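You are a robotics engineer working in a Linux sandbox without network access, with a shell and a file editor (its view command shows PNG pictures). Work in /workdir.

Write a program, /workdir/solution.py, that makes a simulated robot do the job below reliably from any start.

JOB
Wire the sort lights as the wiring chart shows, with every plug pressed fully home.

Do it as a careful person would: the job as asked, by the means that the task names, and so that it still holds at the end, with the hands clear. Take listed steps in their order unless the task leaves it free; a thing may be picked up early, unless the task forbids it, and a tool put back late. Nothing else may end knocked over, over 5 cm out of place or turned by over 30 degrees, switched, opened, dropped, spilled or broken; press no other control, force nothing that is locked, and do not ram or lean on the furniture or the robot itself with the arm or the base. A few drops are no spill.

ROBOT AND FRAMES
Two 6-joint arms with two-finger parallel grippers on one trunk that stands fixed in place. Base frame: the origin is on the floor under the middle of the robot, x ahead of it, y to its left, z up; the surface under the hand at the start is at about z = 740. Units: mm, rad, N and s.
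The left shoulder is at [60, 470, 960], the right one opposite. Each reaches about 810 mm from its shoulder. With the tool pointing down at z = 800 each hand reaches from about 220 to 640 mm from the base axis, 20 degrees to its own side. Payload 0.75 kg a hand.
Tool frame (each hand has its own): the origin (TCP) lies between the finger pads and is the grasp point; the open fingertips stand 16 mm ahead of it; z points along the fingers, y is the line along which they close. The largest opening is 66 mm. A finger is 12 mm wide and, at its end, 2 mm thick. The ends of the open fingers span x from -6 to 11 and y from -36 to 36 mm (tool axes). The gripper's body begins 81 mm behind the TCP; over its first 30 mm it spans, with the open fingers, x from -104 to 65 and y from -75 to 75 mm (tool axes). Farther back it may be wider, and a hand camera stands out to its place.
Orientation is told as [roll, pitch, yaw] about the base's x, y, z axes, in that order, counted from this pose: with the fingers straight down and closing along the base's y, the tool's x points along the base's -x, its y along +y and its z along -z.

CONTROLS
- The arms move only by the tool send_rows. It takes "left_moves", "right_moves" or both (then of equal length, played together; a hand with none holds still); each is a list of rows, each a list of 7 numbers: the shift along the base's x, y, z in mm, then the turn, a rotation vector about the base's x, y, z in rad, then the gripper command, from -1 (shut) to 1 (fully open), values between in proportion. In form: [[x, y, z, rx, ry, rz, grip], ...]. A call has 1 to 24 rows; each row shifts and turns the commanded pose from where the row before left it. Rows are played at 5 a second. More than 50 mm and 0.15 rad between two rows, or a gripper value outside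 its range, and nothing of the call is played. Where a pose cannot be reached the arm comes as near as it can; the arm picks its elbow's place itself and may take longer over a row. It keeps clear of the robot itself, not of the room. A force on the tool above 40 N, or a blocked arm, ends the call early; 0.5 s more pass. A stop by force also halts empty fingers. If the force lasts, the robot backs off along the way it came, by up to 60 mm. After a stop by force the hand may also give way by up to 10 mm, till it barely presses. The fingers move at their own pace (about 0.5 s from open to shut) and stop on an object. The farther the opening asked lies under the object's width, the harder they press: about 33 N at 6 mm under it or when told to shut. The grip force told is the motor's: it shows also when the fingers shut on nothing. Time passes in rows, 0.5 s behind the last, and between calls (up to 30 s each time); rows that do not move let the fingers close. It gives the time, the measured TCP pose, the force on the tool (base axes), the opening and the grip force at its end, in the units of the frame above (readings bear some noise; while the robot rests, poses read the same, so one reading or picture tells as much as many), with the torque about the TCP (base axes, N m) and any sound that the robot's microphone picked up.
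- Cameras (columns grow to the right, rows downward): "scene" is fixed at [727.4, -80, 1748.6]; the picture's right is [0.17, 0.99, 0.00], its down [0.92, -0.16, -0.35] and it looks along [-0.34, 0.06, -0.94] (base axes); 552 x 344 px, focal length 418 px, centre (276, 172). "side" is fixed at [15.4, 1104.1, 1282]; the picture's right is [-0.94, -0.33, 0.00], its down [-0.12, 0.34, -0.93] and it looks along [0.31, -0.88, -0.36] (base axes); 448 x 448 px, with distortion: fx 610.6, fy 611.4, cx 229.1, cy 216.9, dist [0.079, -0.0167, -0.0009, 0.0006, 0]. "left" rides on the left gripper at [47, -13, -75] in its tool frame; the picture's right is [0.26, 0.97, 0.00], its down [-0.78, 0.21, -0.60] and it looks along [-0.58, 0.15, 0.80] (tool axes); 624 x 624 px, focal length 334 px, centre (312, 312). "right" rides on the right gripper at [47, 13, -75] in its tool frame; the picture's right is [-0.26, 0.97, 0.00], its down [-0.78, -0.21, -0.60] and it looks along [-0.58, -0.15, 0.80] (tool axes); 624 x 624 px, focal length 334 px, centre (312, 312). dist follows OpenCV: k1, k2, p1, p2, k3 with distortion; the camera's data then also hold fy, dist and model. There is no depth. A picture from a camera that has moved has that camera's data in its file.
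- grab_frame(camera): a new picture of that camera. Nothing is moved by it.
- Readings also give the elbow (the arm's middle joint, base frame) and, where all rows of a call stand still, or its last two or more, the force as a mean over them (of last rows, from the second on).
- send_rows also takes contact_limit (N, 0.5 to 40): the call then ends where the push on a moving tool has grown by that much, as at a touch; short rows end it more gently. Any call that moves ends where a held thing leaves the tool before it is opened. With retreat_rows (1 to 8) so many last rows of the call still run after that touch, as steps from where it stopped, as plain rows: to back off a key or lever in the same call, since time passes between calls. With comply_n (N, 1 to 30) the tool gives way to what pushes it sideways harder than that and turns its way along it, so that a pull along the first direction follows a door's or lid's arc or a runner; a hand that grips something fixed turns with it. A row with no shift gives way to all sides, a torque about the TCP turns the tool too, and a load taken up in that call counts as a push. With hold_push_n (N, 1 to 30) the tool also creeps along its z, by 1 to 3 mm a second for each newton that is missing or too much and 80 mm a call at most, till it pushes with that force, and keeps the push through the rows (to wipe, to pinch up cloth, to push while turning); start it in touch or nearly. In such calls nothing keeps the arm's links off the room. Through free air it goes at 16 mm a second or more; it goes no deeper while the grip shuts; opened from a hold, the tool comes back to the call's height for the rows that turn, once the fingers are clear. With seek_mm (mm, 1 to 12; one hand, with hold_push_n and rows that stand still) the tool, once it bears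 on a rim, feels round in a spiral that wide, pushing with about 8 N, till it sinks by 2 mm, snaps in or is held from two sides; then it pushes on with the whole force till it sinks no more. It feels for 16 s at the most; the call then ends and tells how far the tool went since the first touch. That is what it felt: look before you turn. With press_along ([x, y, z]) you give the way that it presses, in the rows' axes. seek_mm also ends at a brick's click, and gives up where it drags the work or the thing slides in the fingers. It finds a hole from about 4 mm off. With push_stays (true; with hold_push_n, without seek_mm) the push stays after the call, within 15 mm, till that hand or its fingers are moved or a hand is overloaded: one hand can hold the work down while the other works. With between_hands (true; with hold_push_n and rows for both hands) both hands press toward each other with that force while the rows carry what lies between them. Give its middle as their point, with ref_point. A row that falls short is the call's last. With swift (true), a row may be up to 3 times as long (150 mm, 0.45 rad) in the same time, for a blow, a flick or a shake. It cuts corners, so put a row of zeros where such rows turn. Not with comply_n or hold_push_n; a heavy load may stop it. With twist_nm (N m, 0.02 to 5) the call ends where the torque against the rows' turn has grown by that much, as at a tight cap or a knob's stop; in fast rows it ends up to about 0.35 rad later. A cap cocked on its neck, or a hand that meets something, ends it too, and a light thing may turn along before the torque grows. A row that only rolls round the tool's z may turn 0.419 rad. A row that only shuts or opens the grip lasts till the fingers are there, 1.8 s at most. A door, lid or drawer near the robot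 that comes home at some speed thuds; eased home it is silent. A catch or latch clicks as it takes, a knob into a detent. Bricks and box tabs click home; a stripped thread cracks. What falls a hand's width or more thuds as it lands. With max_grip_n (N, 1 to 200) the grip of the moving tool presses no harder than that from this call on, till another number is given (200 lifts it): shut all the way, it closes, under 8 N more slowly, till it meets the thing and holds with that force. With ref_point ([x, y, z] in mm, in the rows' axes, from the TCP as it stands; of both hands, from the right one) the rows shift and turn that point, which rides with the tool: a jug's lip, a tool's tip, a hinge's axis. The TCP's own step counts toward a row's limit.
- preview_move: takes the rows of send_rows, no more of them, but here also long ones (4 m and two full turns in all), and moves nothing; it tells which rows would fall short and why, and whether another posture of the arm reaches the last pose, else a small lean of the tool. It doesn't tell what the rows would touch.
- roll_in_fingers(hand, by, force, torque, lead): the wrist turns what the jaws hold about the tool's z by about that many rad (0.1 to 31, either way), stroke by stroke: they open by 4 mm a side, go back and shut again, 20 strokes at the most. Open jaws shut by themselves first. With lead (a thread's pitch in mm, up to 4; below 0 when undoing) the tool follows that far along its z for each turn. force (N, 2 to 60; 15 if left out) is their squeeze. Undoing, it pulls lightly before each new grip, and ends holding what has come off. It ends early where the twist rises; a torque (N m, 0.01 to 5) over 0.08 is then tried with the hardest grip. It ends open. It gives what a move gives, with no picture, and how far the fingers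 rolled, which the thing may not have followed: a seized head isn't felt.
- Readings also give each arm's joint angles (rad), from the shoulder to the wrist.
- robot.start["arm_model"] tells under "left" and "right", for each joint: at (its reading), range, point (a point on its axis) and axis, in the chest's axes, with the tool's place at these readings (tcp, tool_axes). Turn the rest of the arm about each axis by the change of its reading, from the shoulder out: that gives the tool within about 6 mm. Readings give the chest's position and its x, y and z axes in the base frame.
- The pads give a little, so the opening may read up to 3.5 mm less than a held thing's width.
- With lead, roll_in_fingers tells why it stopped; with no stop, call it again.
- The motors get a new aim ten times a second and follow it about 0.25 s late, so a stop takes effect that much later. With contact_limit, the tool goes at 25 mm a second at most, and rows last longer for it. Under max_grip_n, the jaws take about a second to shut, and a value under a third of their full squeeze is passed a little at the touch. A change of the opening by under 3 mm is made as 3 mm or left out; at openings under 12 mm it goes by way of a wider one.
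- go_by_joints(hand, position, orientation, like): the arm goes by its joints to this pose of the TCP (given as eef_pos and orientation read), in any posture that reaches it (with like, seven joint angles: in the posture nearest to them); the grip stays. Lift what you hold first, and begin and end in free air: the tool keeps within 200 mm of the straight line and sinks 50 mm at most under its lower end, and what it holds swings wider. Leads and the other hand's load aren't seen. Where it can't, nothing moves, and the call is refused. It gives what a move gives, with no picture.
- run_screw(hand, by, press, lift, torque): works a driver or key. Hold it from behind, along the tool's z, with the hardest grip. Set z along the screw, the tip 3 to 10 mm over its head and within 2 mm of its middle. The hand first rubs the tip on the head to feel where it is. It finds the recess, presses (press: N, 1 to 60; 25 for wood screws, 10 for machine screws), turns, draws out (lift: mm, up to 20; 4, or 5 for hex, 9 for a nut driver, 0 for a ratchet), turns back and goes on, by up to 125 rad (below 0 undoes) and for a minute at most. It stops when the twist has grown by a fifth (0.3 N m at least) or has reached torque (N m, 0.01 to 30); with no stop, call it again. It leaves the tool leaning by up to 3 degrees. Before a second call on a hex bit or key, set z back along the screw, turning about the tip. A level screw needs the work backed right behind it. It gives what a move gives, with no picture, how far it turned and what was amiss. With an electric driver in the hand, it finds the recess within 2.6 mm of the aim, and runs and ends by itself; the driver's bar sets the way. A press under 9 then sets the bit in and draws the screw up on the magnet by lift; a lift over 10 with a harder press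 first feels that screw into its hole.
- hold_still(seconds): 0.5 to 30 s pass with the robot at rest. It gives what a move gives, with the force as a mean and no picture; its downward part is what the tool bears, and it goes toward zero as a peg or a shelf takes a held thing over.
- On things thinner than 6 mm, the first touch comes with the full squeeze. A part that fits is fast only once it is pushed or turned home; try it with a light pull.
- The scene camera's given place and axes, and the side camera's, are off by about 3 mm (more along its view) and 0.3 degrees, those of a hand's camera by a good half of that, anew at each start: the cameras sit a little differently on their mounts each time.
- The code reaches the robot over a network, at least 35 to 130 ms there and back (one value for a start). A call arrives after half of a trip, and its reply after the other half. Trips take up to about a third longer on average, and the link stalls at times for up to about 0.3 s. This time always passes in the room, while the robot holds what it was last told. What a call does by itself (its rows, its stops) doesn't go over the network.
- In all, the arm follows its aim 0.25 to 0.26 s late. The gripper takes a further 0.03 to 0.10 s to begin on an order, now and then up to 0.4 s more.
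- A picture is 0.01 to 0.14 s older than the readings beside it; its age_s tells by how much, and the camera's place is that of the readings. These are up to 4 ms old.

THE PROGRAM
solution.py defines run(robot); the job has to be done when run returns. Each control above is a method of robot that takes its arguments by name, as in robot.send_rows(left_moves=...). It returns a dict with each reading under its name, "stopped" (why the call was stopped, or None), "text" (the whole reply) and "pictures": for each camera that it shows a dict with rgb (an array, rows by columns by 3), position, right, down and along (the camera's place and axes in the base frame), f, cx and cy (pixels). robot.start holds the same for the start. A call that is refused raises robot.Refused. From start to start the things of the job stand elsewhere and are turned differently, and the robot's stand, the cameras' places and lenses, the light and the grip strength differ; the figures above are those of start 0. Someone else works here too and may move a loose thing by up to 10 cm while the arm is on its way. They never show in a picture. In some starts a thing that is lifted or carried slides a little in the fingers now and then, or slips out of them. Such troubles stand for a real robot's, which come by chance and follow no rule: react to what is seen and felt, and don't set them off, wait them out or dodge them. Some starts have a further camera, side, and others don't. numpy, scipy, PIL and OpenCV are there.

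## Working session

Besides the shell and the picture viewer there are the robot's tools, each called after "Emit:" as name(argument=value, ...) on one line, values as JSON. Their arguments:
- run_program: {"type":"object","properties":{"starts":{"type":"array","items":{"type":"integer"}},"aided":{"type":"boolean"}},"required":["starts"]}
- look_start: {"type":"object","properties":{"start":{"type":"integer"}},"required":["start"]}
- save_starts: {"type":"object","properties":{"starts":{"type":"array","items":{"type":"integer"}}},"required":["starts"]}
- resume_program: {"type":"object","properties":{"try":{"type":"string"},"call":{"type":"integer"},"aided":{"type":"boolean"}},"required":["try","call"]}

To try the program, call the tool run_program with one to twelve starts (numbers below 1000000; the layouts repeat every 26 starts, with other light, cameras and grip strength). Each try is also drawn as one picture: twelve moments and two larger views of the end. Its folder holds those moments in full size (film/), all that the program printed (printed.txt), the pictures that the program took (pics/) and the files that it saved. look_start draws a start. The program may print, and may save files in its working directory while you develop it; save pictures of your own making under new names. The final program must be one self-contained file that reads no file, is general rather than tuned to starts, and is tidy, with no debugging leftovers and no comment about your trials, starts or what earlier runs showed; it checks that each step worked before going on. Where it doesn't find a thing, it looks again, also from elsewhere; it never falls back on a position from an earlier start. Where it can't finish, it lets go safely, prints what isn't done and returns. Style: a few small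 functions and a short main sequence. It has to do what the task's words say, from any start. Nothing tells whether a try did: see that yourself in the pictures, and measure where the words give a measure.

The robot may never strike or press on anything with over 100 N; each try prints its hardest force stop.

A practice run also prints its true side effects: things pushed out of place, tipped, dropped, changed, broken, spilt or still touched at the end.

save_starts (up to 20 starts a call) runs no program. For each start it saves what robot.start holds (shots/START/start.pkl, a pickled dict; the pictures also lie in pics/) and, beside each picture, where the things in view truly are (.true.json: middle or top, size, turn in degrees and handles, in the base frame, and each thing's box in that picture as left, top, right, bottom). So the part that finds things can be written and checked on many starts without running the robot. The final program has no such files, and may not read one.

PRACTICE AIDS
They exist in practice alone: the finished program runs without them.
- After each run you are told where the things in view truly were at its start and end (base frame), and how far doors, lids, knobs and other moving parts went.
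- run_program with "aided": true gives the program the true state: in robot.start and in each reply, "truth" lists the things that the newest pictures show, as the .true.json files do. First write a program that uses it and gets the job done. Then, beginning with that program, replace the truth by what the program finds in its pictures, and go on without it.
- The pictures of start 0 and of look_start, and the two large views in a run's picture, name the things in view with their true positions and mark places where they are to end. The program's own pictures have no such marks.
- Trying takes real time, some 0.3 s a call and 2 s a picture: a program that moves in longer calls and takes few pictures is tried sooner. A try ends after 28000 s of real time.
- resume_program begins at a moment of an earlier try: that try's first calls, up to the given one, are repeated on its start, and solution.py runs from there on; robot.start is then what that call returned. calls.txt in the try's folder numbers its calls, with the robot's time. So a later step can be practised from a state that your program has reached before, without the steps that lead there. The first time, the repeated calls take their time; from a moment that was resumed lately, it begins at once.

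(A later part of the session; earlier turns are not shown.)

```bash
cd /workdir; cat dev/w_eye.py dev/w_plug.py
```

```text
from w_arm import *
from scipy.ndimage import map_coordinates

BENCH, TOP = 740.0, 782.0
FRONT, BAND, BACK = -30.1, 33.8, 78.0
SLATE = (50, 62, 80)
UNITS = [(229.9, 69.8, SLATE), (139.4, 80.2, SLATE), (0.0, 157.0, SLATE), (-142.8, 87.5, (170, 40, 40)),
         (-240.8, 87.5, (35, 65, 160)), (-338.9, 87.5, (190, 160, 20)), (-436.9, 87.5, (25, 100, 50)), (-525.8, 65.5, SLATE)]
SOCKETS = {'POWER DC': 229.9, 'SCANNER DATA': 139.4, 'CONTROLLER DC': 50.6, 'CONTROLLER DATA': 0.0, 'CONTROLLER OUT': -50.6,
           'A IN': -120.8, 'A OUT': -164.8, 'B IN': -218.8, 'B OUT': -262.8, 'C IN': -316.9, 'C OUT': -360.9,
           'D IN': -414.9, 'D OUT': -458.9, 'BUZZER IN': -525.8}


class View:
    """A picture, the pose of its camera, and the pixels that the fingers leave free."""

    def __init__(self, picture, side=None, opening=66.0):
        self.rgb, self.f = picture['rgb'].astype(np.float32), picture['f']
        self.centre = np.array([picture['cx'], picture['cy']]) - 0.5
        self.place = np.array(picture['position'], float)
        self.axes = Rotation.from_matrix(np.c_[picture['right'], picture['down'], picture['along']]).as_matrix()
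        free = np.ones(self.rgb.shape[:2], np.uint8)
        if side:
            wide = np.array([[(0, 199), (209, 195), (211, 232), (-22, 624), (-22, 624)], [(624, 340), (415, 254), (403, 285), (462, 624), (624, 624)]])
            shut = np.array([[(0, 226), (296, 217), (294, 252), (172, 624), (0, 624)], [(624, 344), (346, 234), (333, 268), (358, 624), (624, 624)]])
            for finger in shut + (wide - shut) * (opening - 16) / 50:
                cv2.fillPoly(free, [finger.astype(np.int32)], 0)
        self.free, self.masks = free[:, ::-1].copy() if side == 'right' else free, {}

    def project(self, points, change=None):
        place, axes = (self.place, self.axes) if change is None else self.moved(change)
        local = (points - place) @ axes
        return self.centre + self.f * local[..., :2] / np.maximum(local[..., 2:], 1.0)

    def moved(self, change):
        return self.place + change[:3], rot(change[3:]) @ self.axes

    def sample(self, image, pixels):
        return map_coordinates(image, [pixels[..., 1], pixels[..., 0]], order=1, cval=0.0)

    def shows(self, points):
        """Which of these points are in plain sight, from not too far aside."""
        sights = points - self.place
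        return (self.sample(self.free, self.project(points)) > 0) & (-sights[..., 2] > np.hypot(sights[..., 0], sights[..., 1]))

    def on_plane(self, pixels, z):
        rays = np.c_[(pixels - self.centre) / self.f, np.ones(len(pixels))] @ self.axes.T
        return self.place + rays * (z - self.place[2]) / np.minimum(rays[:, 2:], -0.01)

    def from_above(self, image, xs, ys, z):
        """The image laid on a level plane (rows along x, columns along y), and where it is valid."""
        grid = self.project(np.stack([*np.meshgrid(xs, ys, indexing='ij'), np.full((len(xs), len(ys)), z)], -1)).astype(np.float32)
        return cv2.remap(image, grid, None, cv2.INTER_LINEAR), cv2.remap(self.free, grid, None, cv2.INTER_NEAREST) > 0


def socket_outline(name):
    """Points on the edge of a socket and their normals, which point from dark to light."""
    if name.endswith('DC'):
        angle = np.arange(12) * np.pi / 6
        normals = np.c_[np.cos(angle), np.sin(angle), 0 * angle]
        return 3.3 * normals + SOCKETS[name] * Y, normals
    return rectangle(SOCKETS[name] * Y, 5.8 if name.endswith('DATA') else 9.2, 13.2, 4)


def segment(a, b, normal, count):
    share = (np.arange(count)[:, None] + 0.5) / count
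    return a * (1 - share) + b * share, np.tile(normal, (count, 1))


def rectangle(middle, deep, wide, count):
    sides = [segment(middle + k * a * u / 2 - (b / 2 - 1) * v, middle + k * a * u / 2 + (b / 2 - 1) * v, k * u, count)
             for k in (1, -1) for a, u, b, v in ((deep, X, wide, Y), (wide, Y, deep, X))]
    return [np.vstack(part) for part in zip(*sides)]


def row_edges():
    parts = [socket_outline(name) for name in SOCKETS]
    points, normals = rectangle(58.2 * X, 25.1, 80.7, 6)
    parts.append((points, -normals))
    for y, width, _ in UNITS:
        parts.append(segment(BAND * X + (y - width / 2 + 4) * Y, BAND * X + (y + width / 2 - 4) * Y, -X, 14))
        parts.append(segment(FRONT * X + (y - width / 2 + 4) * Y, FRONT * X + (y + width / 2 - 4) * Y, X, 4))
        parts += [segment((FRONT + 4) * X + (y + k * width / 2) * Y, (BAND - 3) * X + (y + k * width / 2) * Y, -k * Y, 4) for k in (1, -1)]
    return [np.vstack(part) for part in zip(*parts)]


def features(rgb):
    """Local contrast and two colour differences, none of which depends much on the light."""
    red, green, blue = np.log(rgb + 12).transpose(2, 0, 1)
    layers = np.dstack([np.minimum(np.minimum(red, green), blue), red - green, (red + green) / 2 - blue]).astype(np.float32)
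    return np.clip(layers - cv2.GaussianBlur(layers, (0, 0), 8), -0.5, 0.5)


def match_row(view, xs, ys):
    """How well the row of units fits with the middle of its controller at each of these places (2 mm apart)."""
    pattern = np.full((70, 440, 3), (70, 100, 85), np.float32)
    for y, width, colour in UNITS:
        columns = slice(round((y - width / 2 + 590) / 2), round((y + width / 2 + 590) / 2))
        pattern[round((FRONT + 44) / 2):, columns][:32], pattern[round((BAND + 44) / 2):round((BACK + 44) / 2), columns] = (160, 165, 175), colour
    for y in SOCKETS.values():
        cv2.circle(pattern, (round((y + 590) / 2), 22), 2, (20, 20, 20), -1)
    seen, valid = view.from_above(view.rgb, np.arange(xs[0] - 44, xs[-1] + 95, 2), np.arange(ys[0] - 590, ys[-1] + 289, 2), TOP)
    seen = features(np.where(valid[..., None], seen, seen[valid].mean(0) if valid.any() else 0)) * valid[..., None]
    return cv2.matchTemplate(seen, features(pattern), cv2.TM_CCORR)


def find_edges(view, image, pixels, normals, span, either_way=False):
    """Where the image rises most steeply along each normal within span pixels, and how steeply."""
    steps = np.arange(-span, span + 0.1, 0.5)
    track = pixels[:, None] + steps[:, None] * normals[:, None]
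    values = np.stack([view.sample(layer, track) for layer in np.atleast_3d(image).transpose(2, 0, 1)], -1)
    slope = values[:, 2:] - values[:, :-2]
    slope = np.linalg.norm(slope, axis=2) if either_way else slope[..., 0]
    best = np.clip(np.argmax(slope * np.exp(-0.7 * (steps[1:-1] / span) ** 2), 1), 1, slope.shape[1] - 2)
    a, b, c = (slope[np.arange(len(best)), best + k] for k in (-1, 0, 1))
    shift = steps[best + 1] + 0.5 * np.clip(0.5 * (a - c) / np.minimum(a - 2 * b + c, -1e-6), -1, 1)
    return shift, np.where(view.sample(view.free, track).min(1) > 0, b, 0.0)


def image_normals(view, points, normals, change=None):
    pixels = view.project(points, change)
    along = view.project(points + np.cross(Z, normals), change) - pixels
    across = along[:, ::-1] * [-1, 1] / (np.linalg.norm(along, axis=1, keepdims=True) + 1e-9)
    return pixels, across * np.sign(np.sum(across * (view.project(points + normals, change) - pixels), 1, keepdims=True))


def slopes(function, x, step):
    base = function(x)
    return base, np.transpose([(function(x + h * e) - base) / h for e, h in zip(np.eye(len(x)), np.broadcast_to(step, len(x)))])


def fit_row(view, points, normals, prior, change):
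    """Correct the camera's pose till the edges fit; gives the change, its spread, and how many edges agree of how many."""
    grey = cv2.GaussianBlur(np.log(view.rgb.min(2) + 20), (0, 0), 0.8)
    pixels = view.project(points, change)
    shown = view.sample(view.free, pixels) > 0
    points, normals, weight = points[shown], normals[shown], np.linalg.inv(prior)
    if len(points) < 30:
        return change, prior, 0, len(points)
    for span in (12, 10, 8, 6, 5, 4, 3, 3):
        pixels, across = image_normals(view, points, normals, change)
        shift, strength = find_edges(view, grey, pixels, across, span)
        _, J = slopes(lambda c: np.sum((view.project(points, c) - pixels) * across, 1), change, [0.1] * 3 + [1e-4] * 3)
        step = np.zeros(6)
        for _ in range(4):
            trust = np.clip(strength / 0.12, 0, 1) ** 2 / (1 + ((shift - J @ step) / (span / 5)) ** 2) / (span / 2.5) ** 2
            spread = np.linalg.inv(J.T @ (J * trust[:, None]) + weight)
            step = spread @ (J.T @ (trust * shift) - weight @ change)
        change = change + step
    return change, spread, int(np.sum((np.abs(shift - J @ step) < 1) & (strength > 0.05))), len(points)


class Survey:
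    """Keeps the place of the row and the errors of both arms, refined by every picture that shows the row."""
    ARM_SPREAD = np.r_[np.radians([0.8, 0.5, 0.5, 2, 2, 2]), [1.5] * 3, [1.5] * 3, [0.003] * 3]
    PICTURE_SPREAD = np.r_[[0.8] * 3, [0.004] * 3]

    def __init__(self, x, y):
        self.state = np.r_[x, y, TOP, 0.0, np.zeros(30)]
        self.spread = np.diag(np.r_[8, 8, 0.5, 0.004, self.ARM_SPREAD, self.ARM_SPREAD] ** 2)
        self.edges = row_edges()

    def errors(self, sign, state=None):
        return (self.state if state is None else state)[4:].reshape(2, -1)[int(sign > 0)]

    def camera(self, state, sign, q, place, axes):
        errors = self.errors(sign, state)
        (a, A, _), (b, B, _) = forward(sign, q), forward(sign, q + errors[:6])
        return b + errors[6:9] + B @ (A.T @ (place - a) + errors[9:12]), B @ rot(errors[12:]) @ A.T @ axes

    def point(self, offset):
        return self.state[:3] + offset @ rot(self.state[3] * Z).T

    def update(self, view, sign, q, filled):
        """Set the view's pose by the kinematics; gives the change of pose that the row asks for, if it is seen well."""
        read = sign, q, view.place, view.axes
        view.place, view.axes = self.camera(self.state, *read)

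        def relative(state):
            place, axes = self.camera(state, *read)
            back = rot((self.state[3] - state[3]) * Z)
            return np.r_[self.state[:3] + back @ (place - state[:3]), turn_of(back @ axes @ view.axes.T)]

        _, H = slopes(relative, self.state, 1e-4)
        prior = H @ self.spread @ H.T + np.diag(self.PICTURE_SPREAD ** 2)
        bare = np.all([np.linalg.norm(self.edges[0] - y * Y, axis=1) > 12 for y in [9999, *map(SOCKETS.get, filled)]], 0)
        points, normals = self.point(self.edges[0][bare]), self.edges[1][bare]
        starts = [np.zeros(6)]
        if np.trace(prior[3:, 3:]) > 0.012 ** 2:
            near = np.arange(-30, 31, 2)
            i, j = np.unravel_index(match_row(view, self.state[0] + near, self.state[1] + near).argmax(), (len(near),) * 2)
            starts.append(np.r_[-near[i], -near[j], np.zeros(4)])
        change, spread, agree, shown = max((fit_row(view, points, normals, prior, start) for start in starts), key=lambda fit: fit[2])
        LOG('  row', agree, shown, float(change @ np.linalg.solve(prior, change)), change[:3], np.degrees(change[3:]))  # DEV
        if agree < max(25, 0.4 * shown) or change @ np.linalg.solve(prior, change) > 50:
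            return None
        fitted, before = view.moved(change), self.state
        gain = self.spread @ H.T @ np.linalg.inv(prior)
        self.state, self.spread = self.state + gain @ change, self.spread - gain @ (prior - spread) @ gain.T
        view.place, view.axes = self.camera(self.state, *read)
        onward = rot((self.state[3] - before[3]) * Z)
        return np.r_[self.state[:3] + onward @ (fitted[0] - before[:3]) - view.place, turn_of(onward @ fitted[1] @ view.axes.T)]


def locate_row(pictures):
    """The middle of the controller, from the fixed camera and, less sharply, from the hands' cameras."""
    xs, ys, score = np.arange(420, 660, 2), np.arange(-100, 500, 2), 0
    for name, side, blur in (('scene', None, 3), ('left', 'left', 9), ('right', 'right', 9)):
        score = score + cv2.GaussianBlur(cv2.dilate(match_row(View(pictures[name], side), xs, ys), np.ones((blur, blur))), (0, 0), blur / 2)
    i, j = np.unravel_index(score.argmax(), score.shape)
    return xs[i], ys[j]
from w_eye import *
import itertools

BODY = {'link': (28.0, 17.0, 14.0), 'scanner': (30.0, 18.0, 13.0), 'power': (30.0, 13.0, 13.0)}
SHELL = {'link': (13.0, 11.7, 8.0), 'scanner': (9.0, 12.0, 4.5), 'power': (10.0, 5.5, 5.5)}
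CORNERS = np.array([(a, b, c) for a in (-1, 1) for b in (-1, 1) for c in (-1, 1)], float)


class Plug:
    """The middle of a plug body's front face, and its axes: toward the tip, along its width, along its thickness."""

    def __init__(self, kind, place, axes, score=0.0):
        self.kind, self.place, self.axes, self.score = kind, place, axes, score

    def at(self, local):
        return self.place + local @ self.axes.T

    def moved(self, change):
        pivot = -BODY[self.kind][0] / 2 * X
        axes = self.axes @ rot(change[3:6])
        return Plug(self.kind, self.at(pivot + change[:3]) - axes @ pivot, axes, self.score)

    def carried(self, p, R):
        return Plug(self.kind, p + R @ self.place, R @ self.axes, self.score)

    def middle(self):
        return self.at(-BODY[self.kind][0] / 2 * X)

    def tip(self):
        return self.at(SHELL[self.kind][0] * X)

    def lowest(self):
        body, shell = np.array(BODY[self.kind]), np.array(SHELL[self.kind])
        return min(self.at((CORNERS - X) * body / 2 - 1.5 * CORNERS)[:, 2].min() - 1.5, self.at((CORNERS + X) * shell / 2 - CORNERS)[:, 2].min() - 1)


def ramp(value, low, high):
    return np.clip((value - low) / (high - low), 0, 1)


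def bench_colour(view):
    logs = np.log(view.rgb[view.free > 0] + 6)
    return np.median(logs[(logs[:, 1] - logs[:, 0] > 0.12) & (logs[:, 1] > logs[:, 2] - 0.05)], 0)


def lead_mask(view, kind):
    """How much each pixel looks like a lead of this kind; colours are taken against the bench's green."""
    if kind in view.masks:
        return view.masks[kind]
    red, green, blue = (np.log(cv2.GaussianBlur(view.rgb, (0, 0), 0.8) + 6) - view.bench).transpose(2, 0, 1)
    warm, cold = red - green - 0.23, blue - green - 0.12
    orange = ramp(-cold / np.maximum(warm, 0.05), 0.35, 0.65)
    if kind == 'link':
        mask = ramp(warm, 0.08, 0.32) * orange
    elif kind == 'power':
        mask = ramp(warm, 0.2, 0.55) * (1 - orange)
    else:
        mask = ramp(warm + 0.6 * cold, -0.2, -0.08) * ramp(warm, 0.25, 0.1) * ramp(cold, 0.32, 0.18) * ramp(green, 0.05, -0.2)
    return view.masks.setdefault(kind, (mask * view.free).astype(np.float32))


def spot_plugs(view, kind, xs, ys, ground):
    """Plugs that lie about level: a body of the lead's colour with a cord behind it, and nothing such beside or before it."""
    z = ground + 9
    mask, valid = view.from_above(lead_mask(view, kind) ** 2, xs, ys, z)
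    length, width, thickness = BODY[kind]
    a, b = np.meshgrid(*[np.arange(-22, 23) * (xs[1] - xs[0])] * 2, indexing='ij')
    angles, scores = np.radians(np.arange(0, 360, 10)), []
    for angle in angles:
        along, aside = a * np.cos(angle) + b * np.sin(angle), np.abs(b * np.cos(angle) - a * np.sin(angle))
        parts = ((1.0, (np.abs(along) < length / 2 - 1) & (aside < (width + thickness) / 4 - 1.5)),
                 (-0.7, (np.abs(along) < length / 2) & (aside > width / 2 + 3) & (aside < width / 2 + 9)),
                 (-0.35, (along > length / 2 + 3) & (along < length / 2 + 13) & (aside < 4)),
                 (-0.35, (along < -length / 2 - 4) & (along > -length / 2 - 12) & (aside > 6) & (aside < 11)),
                 (0.35, (along < -length / 2 - 2) & (along > -length / 2 - 18) & (aside < 2.5)))
        scores.append(cv2.filter2D(mask, -1, sum(k * part / part.sum() for k, part in parts).astype(np.float32)))
    best = np.max(scores, 0) * cv2.erode(valid.astype(np.uint8), np.ones((19, 19)))
    found = []
    while best.max() > 0.92 and len(found) < 12:
        i, j = np.unravel_index(best.argmax(), best.shape)
        axes = rot(angles[np.argmax([score[i, j] for score in scores])] * Z)
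        found.append(Plug(kind, np.array([xs[i], ys[j], z]) + axes[:, 0] * length / 2, axes, float(best[i, j])))
        found[-1] = cord_behind(view, found[-1])
        found[-1].view, found[-1].ground = view, ground
        for x, y, _ in found[-1].at(np.outer([-10, -length, -length - 12], X)):
            best[np.hypot(*np.meshgrid(xs - x, ys - y, indexing='ij')) < 13] = 0
    return found


def trace_cord(view, plug):
    """Pixels along the cord that leaves a plug, as far as it can be followed; it goes straight on at crossings."""
    mask, length = cv2.GaussianBlur(lead_mask(view, plug.kind), (0, 0), 1.0), BODY[plug.kind][0]
    back, at = view.project(plug.at(np.outer([-length + 2, -length - 3], X)))
    step, heading, path = np.linalg.norm(at - back), np.arctan2(*(at - back)[::-1]), [at]
    for _ in range(70):
        turns = np.linspace(-0.7, 0.7, 21)
        ways = step * np.c_[np.cos(heading + turns), np.sin(heading + turns)]
        support = view.sample(mask, path[-1] + ways[:, None] * np.arange(0.5, 2.6, 0.5)[:, None]).mean(1)
        best = np.argmax(support - 0.4 * turns ** 2)
        if support[best] < 0.2:
            break
        heading += turns[best]
        path.append(path[-1] + ways[best])


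def cord_behind(view, plug):
    """The plug, turned end for end if a cord leaves only what was taken for its front."""
    turned = plug.moved(np.r_[0 * X, np.pi * Z])
    return turned if len(trace_cord(view, plug)) < 5 and len(trace_cord(view, turned)) > 11 else plug


def box_outline(view, plug, corners, radius):
    """Points (in the plug's axes) on the outline of a box with rounded edges, with their normals in the picture."""
    pixels = view.project(plug.at(corners))
    hull = cv2.convexHull(pixels.astype(np.float32), returnPoints=False).ravel()
    found = []
    for i, j in zip(hull, np.roll(hull, 1)):
        along = pixels[j] - pixels[i]
        if np.linalg.norm(along) > 5:
            normal = unit(along[::-1] * [-1, 1])
            normal *= np.sign(normal @ (pixels[i] - pixels.mean(0)))
            found += [(corners[i] + t * (corners[j] - corners[i]), normal, radius) for t in np.linspace(0.06, 0.94, int(np.clip(np.linalg.norm(along) / 4, 3, 14)))]
    return found, pixels[hull].astype(np.float32)


def outline(view, plug):
    """Outline points, normals and radii of body, cord and shell, and which of them belong to the shell."""
    body, shell = np.array(BODY[plug.kind]), np.array(SHELL[plug.kind])
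    found, hull = box_outline(view, plug, (CORNERS - X) * body / 2 - 1.6 * CORNERS, 1.6)
    ends = view.project(plug.at(np.array([0 * X, -body[0] * X])))
    normal = unit((ends[1] - ends[0])[::-1] * [-1, 1] + 1e-6)
    others = [(-(body[0] + back) * X, k * normal, radius) for back, radius in ((4, 3.2), (6, 2.9), (11, 2.2), (14, 2.2), (17, 2.2)) for k in (1, -1)]
    if plug.kind == 'power':
        metal = [(ahead * X, k * normal, shell[1] / 2) for ahead in np.linspace(2, 8, 5) for k in (1, -1)]
    else:
        metal = box_outline(view, plug, (CORNERS + X) * (shell - 1.5 * X) / 2 - 0.2 * CORNERS, 0.2)[0]
        metal = [part for part in metal if abs(part[1] @ normal) > 0.7]
    scale = view.f / np.linalg.norm(plug.place - view.place)
    others, metal = ([part for part in group if cv2.pointPolygonTest(hull, view.project(plug.at(part[0])).tolist(), True) < -1.6 * scale - 2] for group in (others, metal))
    points, normals, radii = map(np.array, zip(*found, *others, *metal))
    return points, normals, radii, np.arange(len(points)) >= len(found) + len(others)


def fit_plug(views, start, doubts):
    """Fit a plug's outline to its pictures and score it by the last. doubts(plug) gives what is known besides, in standard deviations."""
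    layers = [(-cv2.GaussianBlur(lead_mask(view, start.kind), (0, 0), 0.7), cv2.GaussianBlur(np.sqrt(view.rgb), (0, 0), 0.7)) for view in views]
    scales = [view.f / np.linalg.norm(start.place - view.place) for view in views]
    x = np.zeros(6 + 2 * len(views))
    for span in (5.0, 4.0, 3.0, 2.0, 1.4, 0.0, 0.0):
        outlines = [outline(view, start.moved(x)) for view in views]

        def edge(x, i):
            points, normals, radii, _ = outlines[i]
            points = start.moved(x).at(points)
            return views[i].project(points) + normals * (radii * views[i].f / np.linalg.norm(points - views[i].place, axis=1))[:, None] + x[6 + 2 * i:8 + 2 * i]

        targets, trusts, widths = [], [], []
        for i, (view, (mask, colour), scale, (_, normals, _, metal)) in enumerate(zip(views, layers, scales, outlines)):
            shift, strength = find_edges(view, mask, edge(x, i), normals, max(round(span * scale), 3))
            trust = np.clip(strength / 0.15, 0, 1) ** 2 * ~metal
            if not span:
                shift, strength = find_edges(view, colour, edge(x, i), normals, 2.5, True)
                trust = np.clip(strength / 0.5, 0, 1) ** 2
            targets.append(edge(x, i) + shift[:, None] * normals)
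            trusts.append(trust)
            widths.append(np.full(len(shift), max(span * scale / 3, 0.6)))
        trust, width = np.concatenate(trusts), np.concatenate(widths)

        def misfit(x):
            sways = [x[6 + 2 * i:8 + 2 * i] / (scale * (1.5 if i < len(views) - 1 else 0.01)) for i, scale in enumerate(scales)]
            return np.concatenate([np.sum((edge(x, i) - targets[i]) * outlines[i][1], 1) for i in range(len(views))] + [doubts(start.moved(x))] + sways)

        miss, J = slopes(misfit, x, 1e-3)
        step = np.zeros(len(x))
        for _ in range(4):
            left = (miss + J @ step)[:len(trust)]
            weight = np.r_[trust / (1 + (left / width) ** 2) / (1.5 * width) ** 2, np.ones(len(miss) - len(trust))]
            step = -np.linalg.solve(J.T @ (J * weight[:, None]) + np.diag(np.r_[[0.01] * 3, [10] * 3, np.zeros(len(x) - 6)]), J.T @ (weight * miss))
        x = x + step
    plug = start.moved(x)
    plug.score = float(np.mean((np.sqrt(trust) * np.exp(-(left / 0.9) ** 2))[-len(trusts[-1]):])) - 0.003 * float(np.sum(np.square(doubts(plug))))
    return plug


def fit_lying(views, seen):
    """The full pose of a plug that rests on the bench or on a unit: flat or on its side, level or with its tip down."""
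    def doubts(plug):
        return [(plug.lowest() - seen.ground) / 2.0, plug.axes[2, 0] / 0.3, plug.axes[2, 1] * plug.axes[2, 2] / 0.2]

    level = rot(np.arctan2(seen.axes[1, 0], seen.axes[0, 0]) * Z)
    sight, fits = unit(seen.middle() - views[0].place), []
    for roll, pitch in itertools.product((0.0,) if seen.kind == 'power' else (0.0, np.pi / 2), (0.0, 0.35)):
        start = Plug(seen.kind, 0 * X, level @ rot(pitch * Y) @ rot(roll * X))
        start.place = seen.middle() - start.middle()
        start.place = start.place + sight * (seen.ground - start.lowest()) / sight[2]
        fits.append(fit_plug(views, start, doubts))
    LOG('  lying', *[f'{p.score:.2f} {p.middle()[2]:.0f} {describe(p).round()}' for p in fits])  # DEV
    best = max(fits, key=lambda plug: plug.score - 0.05 * abs(plug.axes[2, 1]))
    best.view, best.ground = views[-1], seen.ground
    return best


def fit_near(view, expected, spread, starts):
    """The pose of a plug that is expected here; spread is in its own axes, starts are changes to try from."""
    def doubts(plug):
        return np.r_[(plug.middle() - expected.middle()) @ expected.axes, turn_of(expected.axes.T @ plug.axes)] / spread

    return max((fit_plug([view], expected.moved(np.array(start, float)), doubts) for start in starts), key=lambda plug: plug.score)


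def describe(plug):  # DEV
    return np.degrees([np.arctan2(plug.axes[1, 0], plug.axes[0, 0]), -np.arcsin(plug.axes[2, 0]), np.arctan2(plug.axes[2, 1], plug.axes[2, 2])])  # DEV
```

```bash
cd /workdir; ls runs | tail -15; ls runs/030_start60* | head -30; cat dev/s.sh; cat dev/devlog.py
```

```text
027_start24
027_start33
027_start51
028_start23
029_start22
030_start52
030_start53
030_start54
030_start55
030_start56
030_start57
030_start58
030_start59
030_start60
030_start61
calls.txt
check
film
film.png
keep
log.txt
pics
printed.txt
solution.py
#!/bin/bash
# summary of a run
for r in /workdir/runs/$1*; do echo "== $r"; grep -a "${2:-PLAN\|SEATED\|TROUBLE\|LAY\|standing}" $r/log.txt | cut -c1-${3:-170}; grep -a -A20 Traceback $r/printed.txt | tail -n 4;  grep -a "Not done\|All leads" $r/printed.txt; done
import numpy as np, pickle, copy, os
_f=[None]; _n=[0]
def fmt(a):
    if isinstance(a,np.ndarray): return '['+' '.join(('%.3f' if np.abs(a).max()<.3 else '%.2f' if np.abs(a).max()<5 else '%.1f')%v for v in a.ravel())+']'
    if isinstance(a,(float,np.floating)): return '%.2f'%a
    return str(a)
def LOG(*a):
    if os.environ.get('OFFLINE'):
        if os.environ['OFFLINE']=='v': print(*map(fmt,a))
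        return
    if _f[0] is None: _f[0]=open('log.txt','w')
    print(*map(fmt,a),file=_f[0],flush=True)
def KEEP(tag,view,**kw):
    if os.environ.get('OFFLINE'): return
    import cv2
    _n[0]+=1; os.makedirs('keep',exist_ok=True); d={k:v for k,v in view.__dict__.items() if k not in('rgb','free','masks','log')}
    d['png']=cv2.imencode('.png',view.rgb.astype(np.uint8))[1]; d['freepng']=cv2.imencode('.png',view.free)[1]
    D=lambda u:{a:b for a,b in u.__dict__.items() if a in('kind','place','axes','score','crowding','ground')}
    kw={k:(D(v) if hasattr(v,'kind') else [D(u) for u in v] if isinstance(v,list) else v) for k,v in kw.items()}
    pickle.dump((tag,d,kw),open('keep/%03d_%s.pkl'%(_n[0],tag),'wb')); LOG('KEEP',_n[0],tag)

# ---- checkpoints: CHECK(cell,tag,**locals) ; resume with dev/resume.txt = run folder name
_G={}; _calls=[0]
class Counted:
    def __init__(s,r): s.__dict__['r']=r
    def __getattr__(s,k):
        v=getattr(s.r,k)
        if k in('send_rows','go_by_joints','grab_frame','hold_still','preview_move'):
            def f(**kw):
                _calls[0]+=1
                return v(**kw)
            return f
        return v
def _rebuild(name): c=_G[name]; return c.__new__(c)
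def _grasp(t): return _G['Grasp'](*t)
def _unpng(b):
    import cv2; return cv2.imdecode(b,-1)
def _unpngf(b): return _unpng(b).astype(np.float32)
class _P(pickle.Pickler):
    def persistent_id(s,o): return 'robot' if isinstance(o,Counted) else None
    def reducer_override(s,o):
        import cv2
        if type(o).__name__=='Grasp' and not isinstance(o,type): return _grasp,(tuple(o),)
        if type(o).__name__ in('Cell','Arm','Survey','Plug','View') and not isinstance(o,type):
            d=dict(o.__dict__)
            if 'masks' in d: d['masks']={}
            if 'reply' in d: d['reply']={k:v for k,v in d['reply'].items() if k!='pictures'}
            return _rebuild,(type(o).__name__,),d
        if isinstance(o,np.ndarray) and o.shape[:2]==(624,624): return (_unpngf if o.dtype==np.float32 else _unpng),(cv2.imencode('.png',o.astype(np.uint8))[1],)
        return NotImplemented
def CHECK(cell,tag,**kw):
    if os.environ.get('OFFLINE'): return
    os.makedirs('check',exist_ok=True)
    _P(open('check/%04d_%s.pkl'%(_calls[0],tag),'wb')).dump((tag,cell,kw)); LOG('CHECK',_calls[0],tag,max(a.reply['time_s'] for a in cell.arms))
def LOADCHECK(path,G,robot=None):
    _G.update(G); u=pickle.Unpickler(open(path,'rb')); u.persistent_load=lambda _:robot
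    return u.load()
def RESUME(robot,G):
    import glob
    if robot.start.get('time_s',1)==0: return None
    run,call=open('/workdir/dev/resume.txt').read().split()[:2]
    tag,cell,kw=LOADCHECK(glob.glob(f'/workdir/runs/{run}*/check/{int(call):04d}_*')[-1],G,robot); _calls[0]=int(call); LOG('RESUMED',run,call,tag)
    if os.path.exists('/workdir/dev/after.py'):
        H=dict(G); H.update(kw); H['cell']=cell; exec(open('/workdir/dev/after.py').read(),H)
        if H.get('END'): raise SystemExit
    return cell
```

```bash
cd /workdir; n=$(grep -an "SEATED B IN" runs/030_start60*/log.txt | head -1 | cut -d: -f1); sed -n "$((n-48)),$((n))p" runs/030_start60*/log.txt | grep -av "follow\|settle" | cut -c1-190; echo ....; grep -a "standing B IN\|AGAIN\|ANEW\|TROUBLE\|pop" runs/030_start60*/log.txt | cut -c1-200
```

```text
picked 16.00 33.20 [15.7 -0.8 22.5] 52 -0.19 52.01
CARRY B IN 0 [337.2 94.7 740.0] -1.00 
CHECK 373 hover 468.90
  row 62 104 2.31 [0.55 -0.78 0.70] [-0.254 -0.109 -0.227]
KEEP 51 held
held 0.52 [-0.86 0.17 0.73] [0.79 -1.73 -0.09]
socket B IN [-0.43 0.82 -0.19] [-0.141 -0.057 -0.140]
  probe [0.000 0.000 0.000] 6 [-1.3 -0.6 -6.4] [0.10 0.40 -0.06] [-6.1, 8.7, 9.8] False
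  probe [0.000 0.000 0.000] 11 [-0.8 -0.9 -8.4] [-0.13 0.66 -0.04] [-5.1, 10.1, 16.5] False
HEARD heard: snap
  probe [0.000 0.000 0.000] 14 [-0.9 -0.9 -11.3] [-0.53 1.00 0.27] [-0.7, 2.7, 17.6] True
  row 80 121 2.32 [0.54 -0.43 -0.29] [-0.251 0.008 -0.210]
socket B IN [-0.47 0.94 0.42] [-0.195 0.023 -0.158]
KEEP 52 stand
standing B IN 0.59 1.00 [-0.10 -0.52 0.09] [-1.37 -0.13 -1.39]
CHECK 386 back 480.50
jump left [524.9 23.8 850.1] [0.95 0.90 1.11 -1.01 0.85 1.54] [0.001 -0.003 0.009 0.001 0.001 0.003] 481.90
  back 7 [-1.02 -0.73 -0.72] [-0.7, 0.5, 10.1] 8.00 True
  back 13 [-1.05 -0.78 -1.04] [3.5, -4.4, 17.1] 8.00 True
  back 18 [-0.87 -0.58 -1.37] [-1.3, 1.7, 26.2] 8.00 True
  back 22 [-0.68 -0.29 -1.58] [2.7, -4.3, 28.5] 8.00 True
  back 24 [-0.47 0.04 -1.88] [-3.6, 4.4, 33.4] 8.00 True
  rock [0.0 6.0 0.0] [-0.41 0.10 -1.92] [-4.4, 4.9, 33.5] 8.00 True
  row 83 121 2.54 [0.76 -0.24 -0.37] [-0.208 -0.023 -0.231]
socket B IN [-0.70 0.92 0.37] [-0.172 -0.011 -0.185]
KEEP 53 stand
standing B IN 0.65 1.00 [-0.37 -0.40 -0.15] [-1.33 -0.83 -0.65]
SEATED B IN 499.40
....
TROUBLE holding this hand cannot bring the plug to its socket as it holds it 16.00
TROUBLE this hand cannot bring the plug to its socket as it holds it
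TROUBLE holding this hand cannot bring the plug to its socket as it holds it 12.80
TROUBLE this hand cannot bring the plug to its socket as it holds it
standing B IN 0.59 1.00 [-0.10 -0.52 0.09] [-1.37 -0.13 -1.39]
standing B IN 0.65 1.00 [-0.37 -0.40 -0.15] [-1.33 -0.83 -0.65]
TROUBLE the plug is not where it was seen
TROUBLE the plug is not where it was seen
TROUBLE holding this hand cannot bring the plug to its socket as it holds it 20.00
TROUBLE this hand cannot bring the plug to its socket as it holds it
TROUBLE a finger has come down on something, and has tried to wipe it aside
TROUBLE in press stopped in row 1 (left hand): the held thing left the tool; the commanded pose is now the measured one
TROUBLE in press stopped in row 2 (left hand): the held thing left the tool; the commanded pose is now the measured one
standing B IN 0.52 1.00 [-0.15 0.44 0.54] [-2.67 -0.58 -2.74]
AGAIN CONTROLLER DC
```

```bash
cd /workdir; n=$(grep -an "SEATED CONTROLLER DC" runs/030_start57*/log.txt | head -1 | cut -d: -f1); sed -n "$((n-150)),$((n))p" runs/030_start57*/log.txt | grep -av "follow" | cut -c1-190
```

```text
picked 16.70 32.90 [17.5 0.5 18.7] 64 -0.22 63.76
CARRY SCANNER DATA 0 None 0 
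jump left [474.5 339.2 855.8] [0.30 0.23 2.08 0.05 0.35 -0.09] [0.003 -0.003 -0.000 -0.001 0.009 0.001] 770.20
jump left [510.8 391.1 857.9] [0.19 0.26 2.27 0.11 -0.27 -0.11] [0.004 -0.007 -0.000 0.029 0.012 -0.030] 771.70
jump left [539.8 432.7 839.0] [0.13 0.46 2.29 0.16 -0.76 -0.12] [0.003 -0.006 0.002 0.004 0.011 0.003] 773.10
CHECK 651 hover 773.10
  row 52 81 7.57 [-0.36 1.64 -1.33] [0.230 0.096 0.221]
KEEP 82 held
held 0.49 [-1.23 -0.91 1.32] [-0.56 1.08 -0.35]
socket SCANNER DATA [0.38 -1.77 1.31] [0.172 0.115 0.190]
  settle [1.05 -0.45 4.01]
  settle [0.31 -0.09 0.18]
  probe [0.000 0.000 0.000] 6 [-0.03 0.68 -1.64] [0.174 0.264 -0.162] [-2.1, 0.8, 7.4] False
  probe [0.000 0.000 0.000] 11 [-0.19 1.08 -3.25] [0.16 0.49 -0.06] [2.2, -0.2, 11.5] False
  probe [0.000 0.000 0.000] 14 [0.05 1.21 -4.58] [0.04 0.89 -0.07] [1.8, -0.6, 15.3] False
  probe [0.000 0.000 0.000] 17 [0.0 0.9 -5.3] [-0.06 1.11 -0.17] [2.6, 0.2, 18.1] False
HEARD heard: snap
  probe [0.000 0.000 0.000] 19 [-0.8 1.1 -8.0] [-0.10 1.79 -0.30] [8.0, 0.0, 15.3] True
  row 58 102 6.37 [-0.24 0.72 -1.05] [0.24 0.29 0.31]
socket SCANNER DATA [0.49 -1.49 1.59] [0.205 0.283 0.271]
KEEP 83 stand
standing SCANNER DATA 0.48 0.97 [-0.15 -0.42 -2.96] [1.17 -2.08 0.37]
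CHECK 665 back 786.00
jump left [519.9 431.5 846.3] [0.13 0.37 2.36 0.14 -0.69 -0.10] [0.000 -0.006 0.000 -0.002 0.005 0.004] 787.40
  settle [0.4 -0.3 6.0]
  settle [-0.74 0.37 -0.94]
  back 7 [0.81 0.47 0.99] [-6.6, 0.1, 11.9] 16.70 True
  back 13 [1.11 0.06 0.80] [-3.5, 0.0, 18.6] 16.70 True
  back 18 [0.92 0.04 0.28] [-4.4, 0.8, 22.1] 16.70 True
  back 22 [0.09 0.09 -1.68] [-1.5, 0.1, 24.8] 16.70 True
  back 24 [-0.41 0.33 -3.12] [0.4, 0.2, 26.1] 17.10 True
  back 26 [-1.84 0.28 -4.90] [0.9, -0.6, 28.1] 17.10 True
  back 28 [-2.5 0.4 -6.9] [2.1, 0.8, 31.3] 17.10 True
  back 30 [-2.4 0.4 -8.2] [1.3, 1.4, 34.5] 17.10 True
  back 31 [-2.8 0.4 -9.1] [0.9, 0.4, 36.6] 17.10 True
  rock [0.0 6.0 0.0] [-2.7 0.4 -9.9] [-1.0, 2.4, 35.1] 17.10 True
  row 72 103 4.92 [-0.29 0.61 -0.72] [0.253 0.251 0.271]
socket SCANNER DATA [0.58 -1.47 1.23] [0.227 0.247 0.247]
KEEP 84 stand
standing SCANNER DATA 0.47 0.94 [0.54 -0.36 -2.40] [1.63 1.64 -0.28]
SEATED SCANNER DATA 804.80
CHECK 684 step 804.80
jump left [374.2 383.7 886.9] [0.05 -0.05 2.34 0.56 0.66 1.69] [0.004 -0.012 -0.004 -0.007 0.003 0.001] 807.60
  row 0 9 0.00 [0.000 0.000 0.000] [0.000 0.000 0.000]
KEEP 85 look
look [395.4 344.2 749.0] 0.94 ('p', 422, 320, -20, 1.3) ('p', 433, 367, -10, 1.29)
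  lying 0.79 748 [-14.   4.   3.] 0.80 748 [-14.   4.   3.]
  lying 0.66 748 [-19.   3.  -5.] 0.66 748 [-19.   3.  -5.]
PLAN ['POWER DC', 'CONTROLLER DC'] left 48 [433.4 365.1 747.8] [-13.5 4.2 3.2] 0.80 0.00 [0.40 0.45 2.44 -2.60 0.39 -0.26] 6.24
jump left [392.7 367.2 839.4] [0.45 0.06 2.55 -1.89 0.22 -0.97] [0.001 -0.006 -0.000 0.005 0.005 -0.005] 813.60
jump left [403.7 366.9 786.2] [0.43 0.30 2.52 -2.45 0.34 -0.39] [0.003 -0.007 0.001 -0.001 0.008 0.004] 815.10
  row 0 1 0.00 [0.000 0.000 0.000] [0.000 0.000 0.000]
  lying 0.72 748 [-13.   4.   2.] 0.73 748 [-13.   3.   2.]
KEEP 86 near
near 0.73 [432.8 366.6 747.9] [-13.3 3.4 2.2] was [433.4 365.1 747.8] [-13.5 4.2 3.2]
  settle [0.4 -1.3 5.2]
  settle [1.02 -0.27 1.06]
picked 11.80 33.10 [10.2 2.5 22.6] 48 11.77 47.18
CARRY CONTROLLER DC 30 [335.0 393.7 740.0] -1.00 
CHECK 702 hover 836.60
  row 44 107 2.66 [-0.46 0.41 -0.48] [0.070 0.290 -0.092]
KEEP 87 held
held 0.33 [1.29 0.76 -0.36] [0.03 -2.25 -0.03]
socket CONTROLLER DC [0.68 -0.34 0.78] [0.070 0.281 -0.087]
  settle [0.72 0.38 4.73]
  settle [0.16 -0.05 0.41]
  probe [0.000 0.000 0.000] 6 [0.78 -0.55 -2.23] [0.128 0.224 -0.064] [1.0, 1.4, 9.4] False
  probe [0.000 0.000 0.000] 11 [0.69 -0.12 -4.73] [-0.46 0.09 0.33] [1.6, 0.6, 12.1] False
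  probe [0.000 0.000 0.000] 14 [1.1 -0.2 -5.8] [-1.00 0.04 0.67] [-1.0, 0.2, 16.3] False
  probe [0.000 0.000 0.000] 17 [1.0 -0.0 -6.9] [-1.48 0.21 0.72] [-0.1, 1.7, 21.4] False
  probe [0.000 0.000 0.000] 19 [1.0 -0.3 -7.7] [-2.04 0.37 0.92] [-0.3, 1.6, 23.3] False
  row 31 87 2.07 [-0.03 0.80 -0.45] [0.044 0.204 0.037]
KEEP 88 stand
standing CONTROLLER DC 0.36 0.87 [-1.17 0.69 4.31] [-0.43 -3.68 -1.01]
CHECK 716 back 849.70
jump left [530.1 332.2 858.3] [0.56 0.46 1.89 -1.23 0.73 1.99] [0.001 -0.003 -0.001 0.007 0.001 -0.005] 851.00
  settle [0.0 -0.8 5.9]
  settle [0.43 0.05 0.26]
  back 7 [0.72 -0.37 -0.69] [2.4, -0.5, 8.4] 8.10 False
  back 13 [0.74 -0.20 -1.18] [1.5, -1.6, 17.4] 8.10 False
  back 18 [0.05 0.22 -1.94] [2.1, -0.6, 23.6] 8.10 False
HEARD heard: snap
TROUBLE in press stopped in row 2 (left hand): the force on the tool passed its limit at 41 N (the readings are from after the stop); the commanded pose is now the measured one
  row 61 104 3.91 [0.39 0.68 -0.76] [0.173 0.295 0.019]
socket CONTROLLER DC [0.18 -0.97 1.03] [0.164 0.283 0.011]
KEEP 89 stand
standing CONTROLLER DC 0.33 0.99 [-1.60 0.65 3.59] [0.0 -6.4 -3.0]
CHECK 728 back 861.50
jump left [532.1 330.8 859.2] [0.55 0.46 1.86 -1.17 0.73 1.94] [0.002 -0.005 -0.001 0.009 0.005 -0.010] 863.00
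  settle [-0.3 -0.5 5.6]
  settle [1.10 -0.40 1.02]
  settle [0.41 0.01 -0.40]
  back 7 [-0.71 -0.33 -1.44] [3.6, -2.5, 9.1] 8.40 True
  back 13 [-0.78 -0.25 -1.94] [1.8, -1.3, 17.8] 8.40 True
  back 18 [-1.37 0.31 -2.48] [2.5, 0.2, 22.5] 8.40 True
  back 22 [-1.39 0.33 -3.02] [4.0, -2.3, 28.6] 8.40 True
  back 24 [-1.11 0.46 -3.22] [1.0, -0.7, 32.8] 8.40 True
  rock [0.0 6.0 0.0] [-1.12 0.65 -3.14] [-0.1, 0.1, 32.0] 8.40 True
  row 65 103 3.99 [0.34 0.66 -0.84] [0.15 0.30 0.01]
socket CONTROLLER DC [0.27 -0.93 1.14] [0.144 0.292 0.007]
KEEP 90 stand
standing CONTROLLER DC 0.33 1.00 [0.92 -0.86 4.76] [-0.15 1.93 0.75]
CHECK 744 back 877.10
jump left [531.3 331.4 861.2] [0.55 0.45 1.85 -1.12 0.73 1.87] [0.001 -0.006 -0.001 0.005 0.006 0.002] 878.50
  settle [0.1 -0.3 5.7]
  settle [1.49 -0.64 1.87]
  settle [-0.28 0.44 -1.53]
  back 7 [-0.73 0.26 -2.19] [1.5, -0.8, 8.4] 8.70 True
  back 13 [-0.72 -0.29 -3.08] [1.3, -0.8, 18.9] 8.70 True
  back 18 [-1.65 -0.38 -3.74] [-2.9, 1.7, 25.8] 8.70 True
  back 22 [-2.31 -0.99 -4.60] [-1.8, 0.5, 30.1] 8.70 True
  back 24 [-1.97 -1.24 -4.72] [3.1, -2.8, 34.1] 8.70 True
  rock [0.0 6.0 0.0] [-1.94 -1.21 -4.63] [-1.9, 1.4, 33.8] 8.70 True
  row 61 102 4.05 [0.47 0.76 -0.85] [0.149 0.273 0.020]
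socket CONTROLLER DC [0.11 -1.03 1.09] [0.141 0.263 0.013]
KEEP 91 stand
standing CONTROLLER DC 0.37 1.00 [0.58 -1.03 4.04] [-0.29 1.46 1.89]
CHECK 760 back 893.10
jump left [532.1 332.1 861.1] [0.54 0.45 1.83 -1.06 0.73 1.81] [0.002 -0.005 -0.001 0.007 0.006 0.001] 894.50
  settle [-0.4 -0.6 5.1]
  settle [0.73 0.18 0.61]
  back 7 [0.54 -0.27 -1.18] [0.8, 0.1, 8.7] 7.80 True
  back 13 [0.08 -0.03 -2.38] [0.2, 1.8, 17.9] 7.80 True
  back 18 [0.04 -0.10 -2.82] [1.5, -0.5, 23.7] 7.80 True
  back 22 [-0.59 -0.25 -4.16] [1.5, 0.7, 26.2] 7.80 True
  back 24 [-0.56 -0.07 -3.99] [1.3, 1.1, 32.6] 7.80 True
  rock [0.0 6.0 0.0] [-0.55 -0.30 -3.94] [2.3, 1.2, 31.0] 7.80 True
  row 63 96 3.98 [0.36 0.65 -0.80] [0.177 0.299 -0.017]
socket CONTROLLER DC [0.25 -0.93 1.03] [0.168 0.287 -0.022]
KEEP 92 stand
standing CONTROLLER DC 0.31 1.00 [0.92 -0.73 4.10] [-0.47 2.17 0.88]
SEATED CONTROLLER DC 908.20 PROUD
```

```bash
cd /workdir; ls runs/030_start60*/film | tail -5; grep -a -n "standing\|SEATED\|AGAIN\|HEARD" runs/030_start60*/log.txt | tail -42 | cut -c1-150; grep -a "KEEP.*stand" runs/030_start60*/log.txt | tail -16 | tr '\n' ' '
```

```text
07_507s.png
08_658s.png
09_813s.png
10_952s.png
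11_1109s.png
673:SEATED A IN 612.60
780:standing CONTROLLER OUT 0.55 1.00 [-0.12 0.39 3.84] [-0.79 0.64 1.23]
787:HEARD heard: snap
796:standing CONTROLLER OUT 0.56 1.00 [-0.77 -0.43 0.24] [1.45 -1.35 -2.16]
797:SEATED CONTROLLER OUT 704.10
846:HEARD heard: snap
850:standing CONTROLLER DATA 0.58 1.00 [0.18 -0.12 -1.03] [-0.43 0.40 0.85]
867:standing CONTROLLER DATA 0.62 1.00 [-0.50 -0.05 2.23] [-1.70 -1.34 0.72]
884:standing CONTROLLER DATA 0.60 0.98 [-0.29 0.03 -1.34] [-2.41 -1.04 0.49]
885:SEATED CONTROLLER DATA 784.80
944:HEARD heard: snap
949:standing SCANNER DATA 0.60 1.00 [0.81 -1.06 -0.84] [1.28 1.12 0.60]
964:standing SCANNER DATA 0.59 1.00 [-0.29 -0.98 0.06] [1.18 -0.69 -0.18]
965:SEATED SCANNER DATA 845.00
1049:standing CONTROLLER DC 0.57 1.00 [-0.3 0.7 5.1] [0.45 -0.04 0.47]
1075:standing CONTROLLER DC 0.50 1.00 [-0.60 -0.02 2.82] [1.63 -1.15 0.87]
1102:standing CONTROLLER DC 0.51 1.00 [-0.60 0.01 2.63] [2.00 -1.18 0.38]
1115:standing CONTROLLER DC 0.58 1.00 [-0.38 0.39 2.94] [1.53 -0.96 -0.27]
1143:standing CONTROLLER DC 0.52 1.00 [-0.61 0.21 2.62] [2.82 -1.37 -0.49]
1144:SEATED CONTROLLER DC 1012.60 PROUD
1185:HEARD heard: snap
1190:standing POWER DC 0.57 1.00 [-0.14 -0.40 0.78] [-1.21 -1.07 -0.06]
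1201:standing POWER DC 0.55 1.00 [-0.22 -0.90 -0.05] [0.82 -0.14 0.10]
1202:SEATED POWER DC 1058.20
1209:standing BUZZER IN 0.50 1.00 [-0.06 -0.17 -0.32] [0.52 0.21 -0.02]
1214:standing D OUT 0.55 1.00 [-0.19 -0.35 -0.27] [0.81 -0.18 0.33]
1217:standing D IN 0.56 1.00 [-0.20 0.63 -0.52] [-2.01 -0.22 -0.62]
1222:standing C OUT 0.63 1.00 [-0.14 -0.55 -0.07] [0.95 0.21 -1.22]
1225:standing C IN 0.55 1.00 [-0.06 0.44 -0.23] [1.34 0.92 1.61]
1230:standing B OUT 0.63 1.00 [-0.06 -0.38 -0.50] [0.97 0.04 0.35]
1233:standing B IN 0.52 1.00 [-0.15 0.44 0.54] [-2.67 -0.58 -2.74]
1241:standing A OUT 0.61 1.00 [-0.175 0.074 -0.208] [1.05 0.08 0.65]
1244:standing A IN 0.68 1.00 [-0.33 0.31 0.42] [0.48 -0.49 -0.11]
1249:standing CONTROLLER OUT 0.63 1.00 [-0.38 0.29 0.35] [1.10 -0.52 -0.56]
1252:standing CONTROLLER DATA 0.62 0.98 [0.07 0.35 0.31] [0.39 0.77 0.13]
1257:standing CONTROLLER DC 0.53 1.00 [-0.17 0.37 3.60] [0.20 -0.46 -0.49]
1258:AGAIN CONTROLLER DC
1263:standing CONTROLLER DC 0.50 1.00 [-0.28 0.86 3.86] [-0.61 -0.59 -0.95]
1271:HEARD heard: snap
1279:standing CONTROLLER DC 0.56 1.00 [-0.19 0.62 -0.45] [-1.22 -0.13 1.82]
1284:standing SCANNER DATA 0.54 1.00 [0.35 0.60 -0.98] [1.84 1.08 -1.02]
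1289:standing POWER DC 0.55 1.00 [-0.20 -0.63 0.12] [0.13 -0.39 0.13]
KEEP 107 stand KEEP 108 stand KEEP 109 stand KEEP 110 stand KEEP 111 stand KEEP 112 stand KEEP 113 stand KEEP 114 stand KEEP 115 stand KEEP 116 stand KEEP 117 stand KEEP 118 stand KEEP 119 stand KEEP 120 stand KEEP 121 stand KEEP 122 stand 
```

```bash
cd /workdir; grep -a -B6 -A6 "heard: pop" runs/0{26,27,28,29,30}*/log.txt | cut -c1-210 | sed 's/runs\///; s/\/log.txt//' | head -80
```

```text
030_start56-  pull 16 [-0.38 1.08 -0.51] [1.1, 2.5, -18.0] 15.90
030_start56-  pull 18 [-0.47 1.16 -0.02] [2.7, 1.9, -21.1] 15.90
030_start56-  pull 20 [-0.67 1.16 0.08] [3.4, 4.3, -25.8] 15.90
030_start56-  pull 22 [-0.53 1.44 0.88] [2.6, 3.6, -27.3] 15.90
030_start56-  pull 24 [-0.33 1.43 1.28] [-2.8, 1.9, -25.1] 15.80
030_start56-  pull 26 [0.11 2.28 3.57] [-1.0, 7.4, -24.0] 15.90
030_start56:HEARD heard: pop
030_start56-  pull 28 [0.1 3.7 7.2] [-1.4, 2.4, -17.8] 15.90
030_start56-  pull 30 [13.6 19.0 75.2] [0.6, -1.1, -4.8] 15.90
030_start56-CARRY C OUT 0 [342.0 -147.6 740.0] 0 
030_start56-follow right 3 [553.7 -98.8 940.5] [0.87 0.60 1.49 1.61 -0.71 -1.30] [-0.000 -0.001 0.005 0.003 0.004 -0.005] 486.20
030_start56-follow right 6 [556.2 -96.2 1000.0] [0.84 0.55 1.21 2.28 -0.85 -2.00] [0.002 0.004 0.005 -0.004 0.000 0.001] 488.10
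030_start56-follow right 9 [322.0 -147.6 1030.0] [1.29 0.00 1.97 2.03 -1.11 -1.34] [-0.003 -0.015 0.003 0.006 0.009 -0.002] 490.50
--
030_start56-  pull 14 [-0.86 -1.22 -0.05] [2.4, -3.8, -16.3] 15.90
030_start56-  pull 16 [-0.96 -1.44 0.88] [-0.4, -1.5, -15.3] 15.90
030_start56-  pull 18 [-1.07 -1.66 1.41] [1.5, -3.2, -18.5] 15.90
030_start56-  pull 20 [-1.17 -1.68 2.25] [-1.3, -2.2, -21.7] 15.90
030_start56-  pull 22 [-1.29 -2.17 4.87] [-2.2, -5.2, -18.6] 15.90
030_start56-  pull 24 [-0.5 -3.3 8.0] [-6.7, -0.9, -20.3] 15.80
030_start56:HEARD heard: pop
030_start56-  pull 26 [10.8 -18.2 67.1] [0.3, 1.1, -4.5] 15.80
030_start56-CARRY A IN 0 [341.4 211.3 740.0] 0 
030_start56-follow left 3 [550.8 103.9 933.4] [0.85 0.60 1.51 1.64 -0.70 -1.31] [-0.001 0.011 -0.005 0.006 -0.002 -0.003] 968.60
030_start56-follow left 6 [553.5 101.8 1000.0] [0.81 0.54 1.24 2.33 -0.82 -2.04] [0.002 0.006 0.004 -0.002 0.002 0.000] 970.50
030_start56-follow left 10 [321.4 211.3 1030.0] [1.20 -0.18 2.18 2.05 -1.02 -1.40] [0.001 -0.014 0.005 0.004 0.001 0.007] 973.10
030_start56-follow left 2 [321.4 211.3 980.0] [1.20 -0.09 2.28 1.94 -0.95 -1.20] [0.003 -0.006 0.004 0.007 0.003 0.005] 974.10
--
030_start57-  pull 10 [1.90 0.45 4.44] [6.7, -3.3, -17.4] 11.80
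030_start57-  pull 12 [1.81 0.30 4.65] [4.6, -2.3, -19.4] 11.80
030_start57-  pull 14 [1.81 0.20 4.95] [4.7, -1.7, -21.2] 11.80
030_start57-  pull 16 [1.7 0.1 5.2] [2.5, -1.9, -22.2] 11.80
030_start57-  pull 18 [1.9 -0.0 5.7] [0.6, -0.9, -22.8] 11.80
030_start57-  pull 20 [2.1 -0.3 6.5] [-1.8, -0.2, -20.7] 11.80
030_start57:HEARD heard: pop
030_start57-  pull 22 [5.4 -0.3 14.7] [3.6, -2.4, -12.3] 12.10
030_start57-CARRY CONTROLLER DC 0 None 0 
030_start57-follow left 3 [541.2 341.8 881.7] [0.40 0.33 2.16 0.85 -0.50 -0.66] [-0.003 -0.002 0.002 -0.008 0.004 0.004] 1096.80
030_start57-follow left 2 [543.7 343.5 840.9] [0.39 0.44 2.15 0.71 -0.53 -0.48] [-0.004 -0.009 0.001 -0.007 0.011 0.003] 1098.10
030_start57-CHECK 953 hover 1098.10
030_start57-  row 29 72 0.55 [-0.28 0.41 -0.05] [0.006 0.087 0.047]
```

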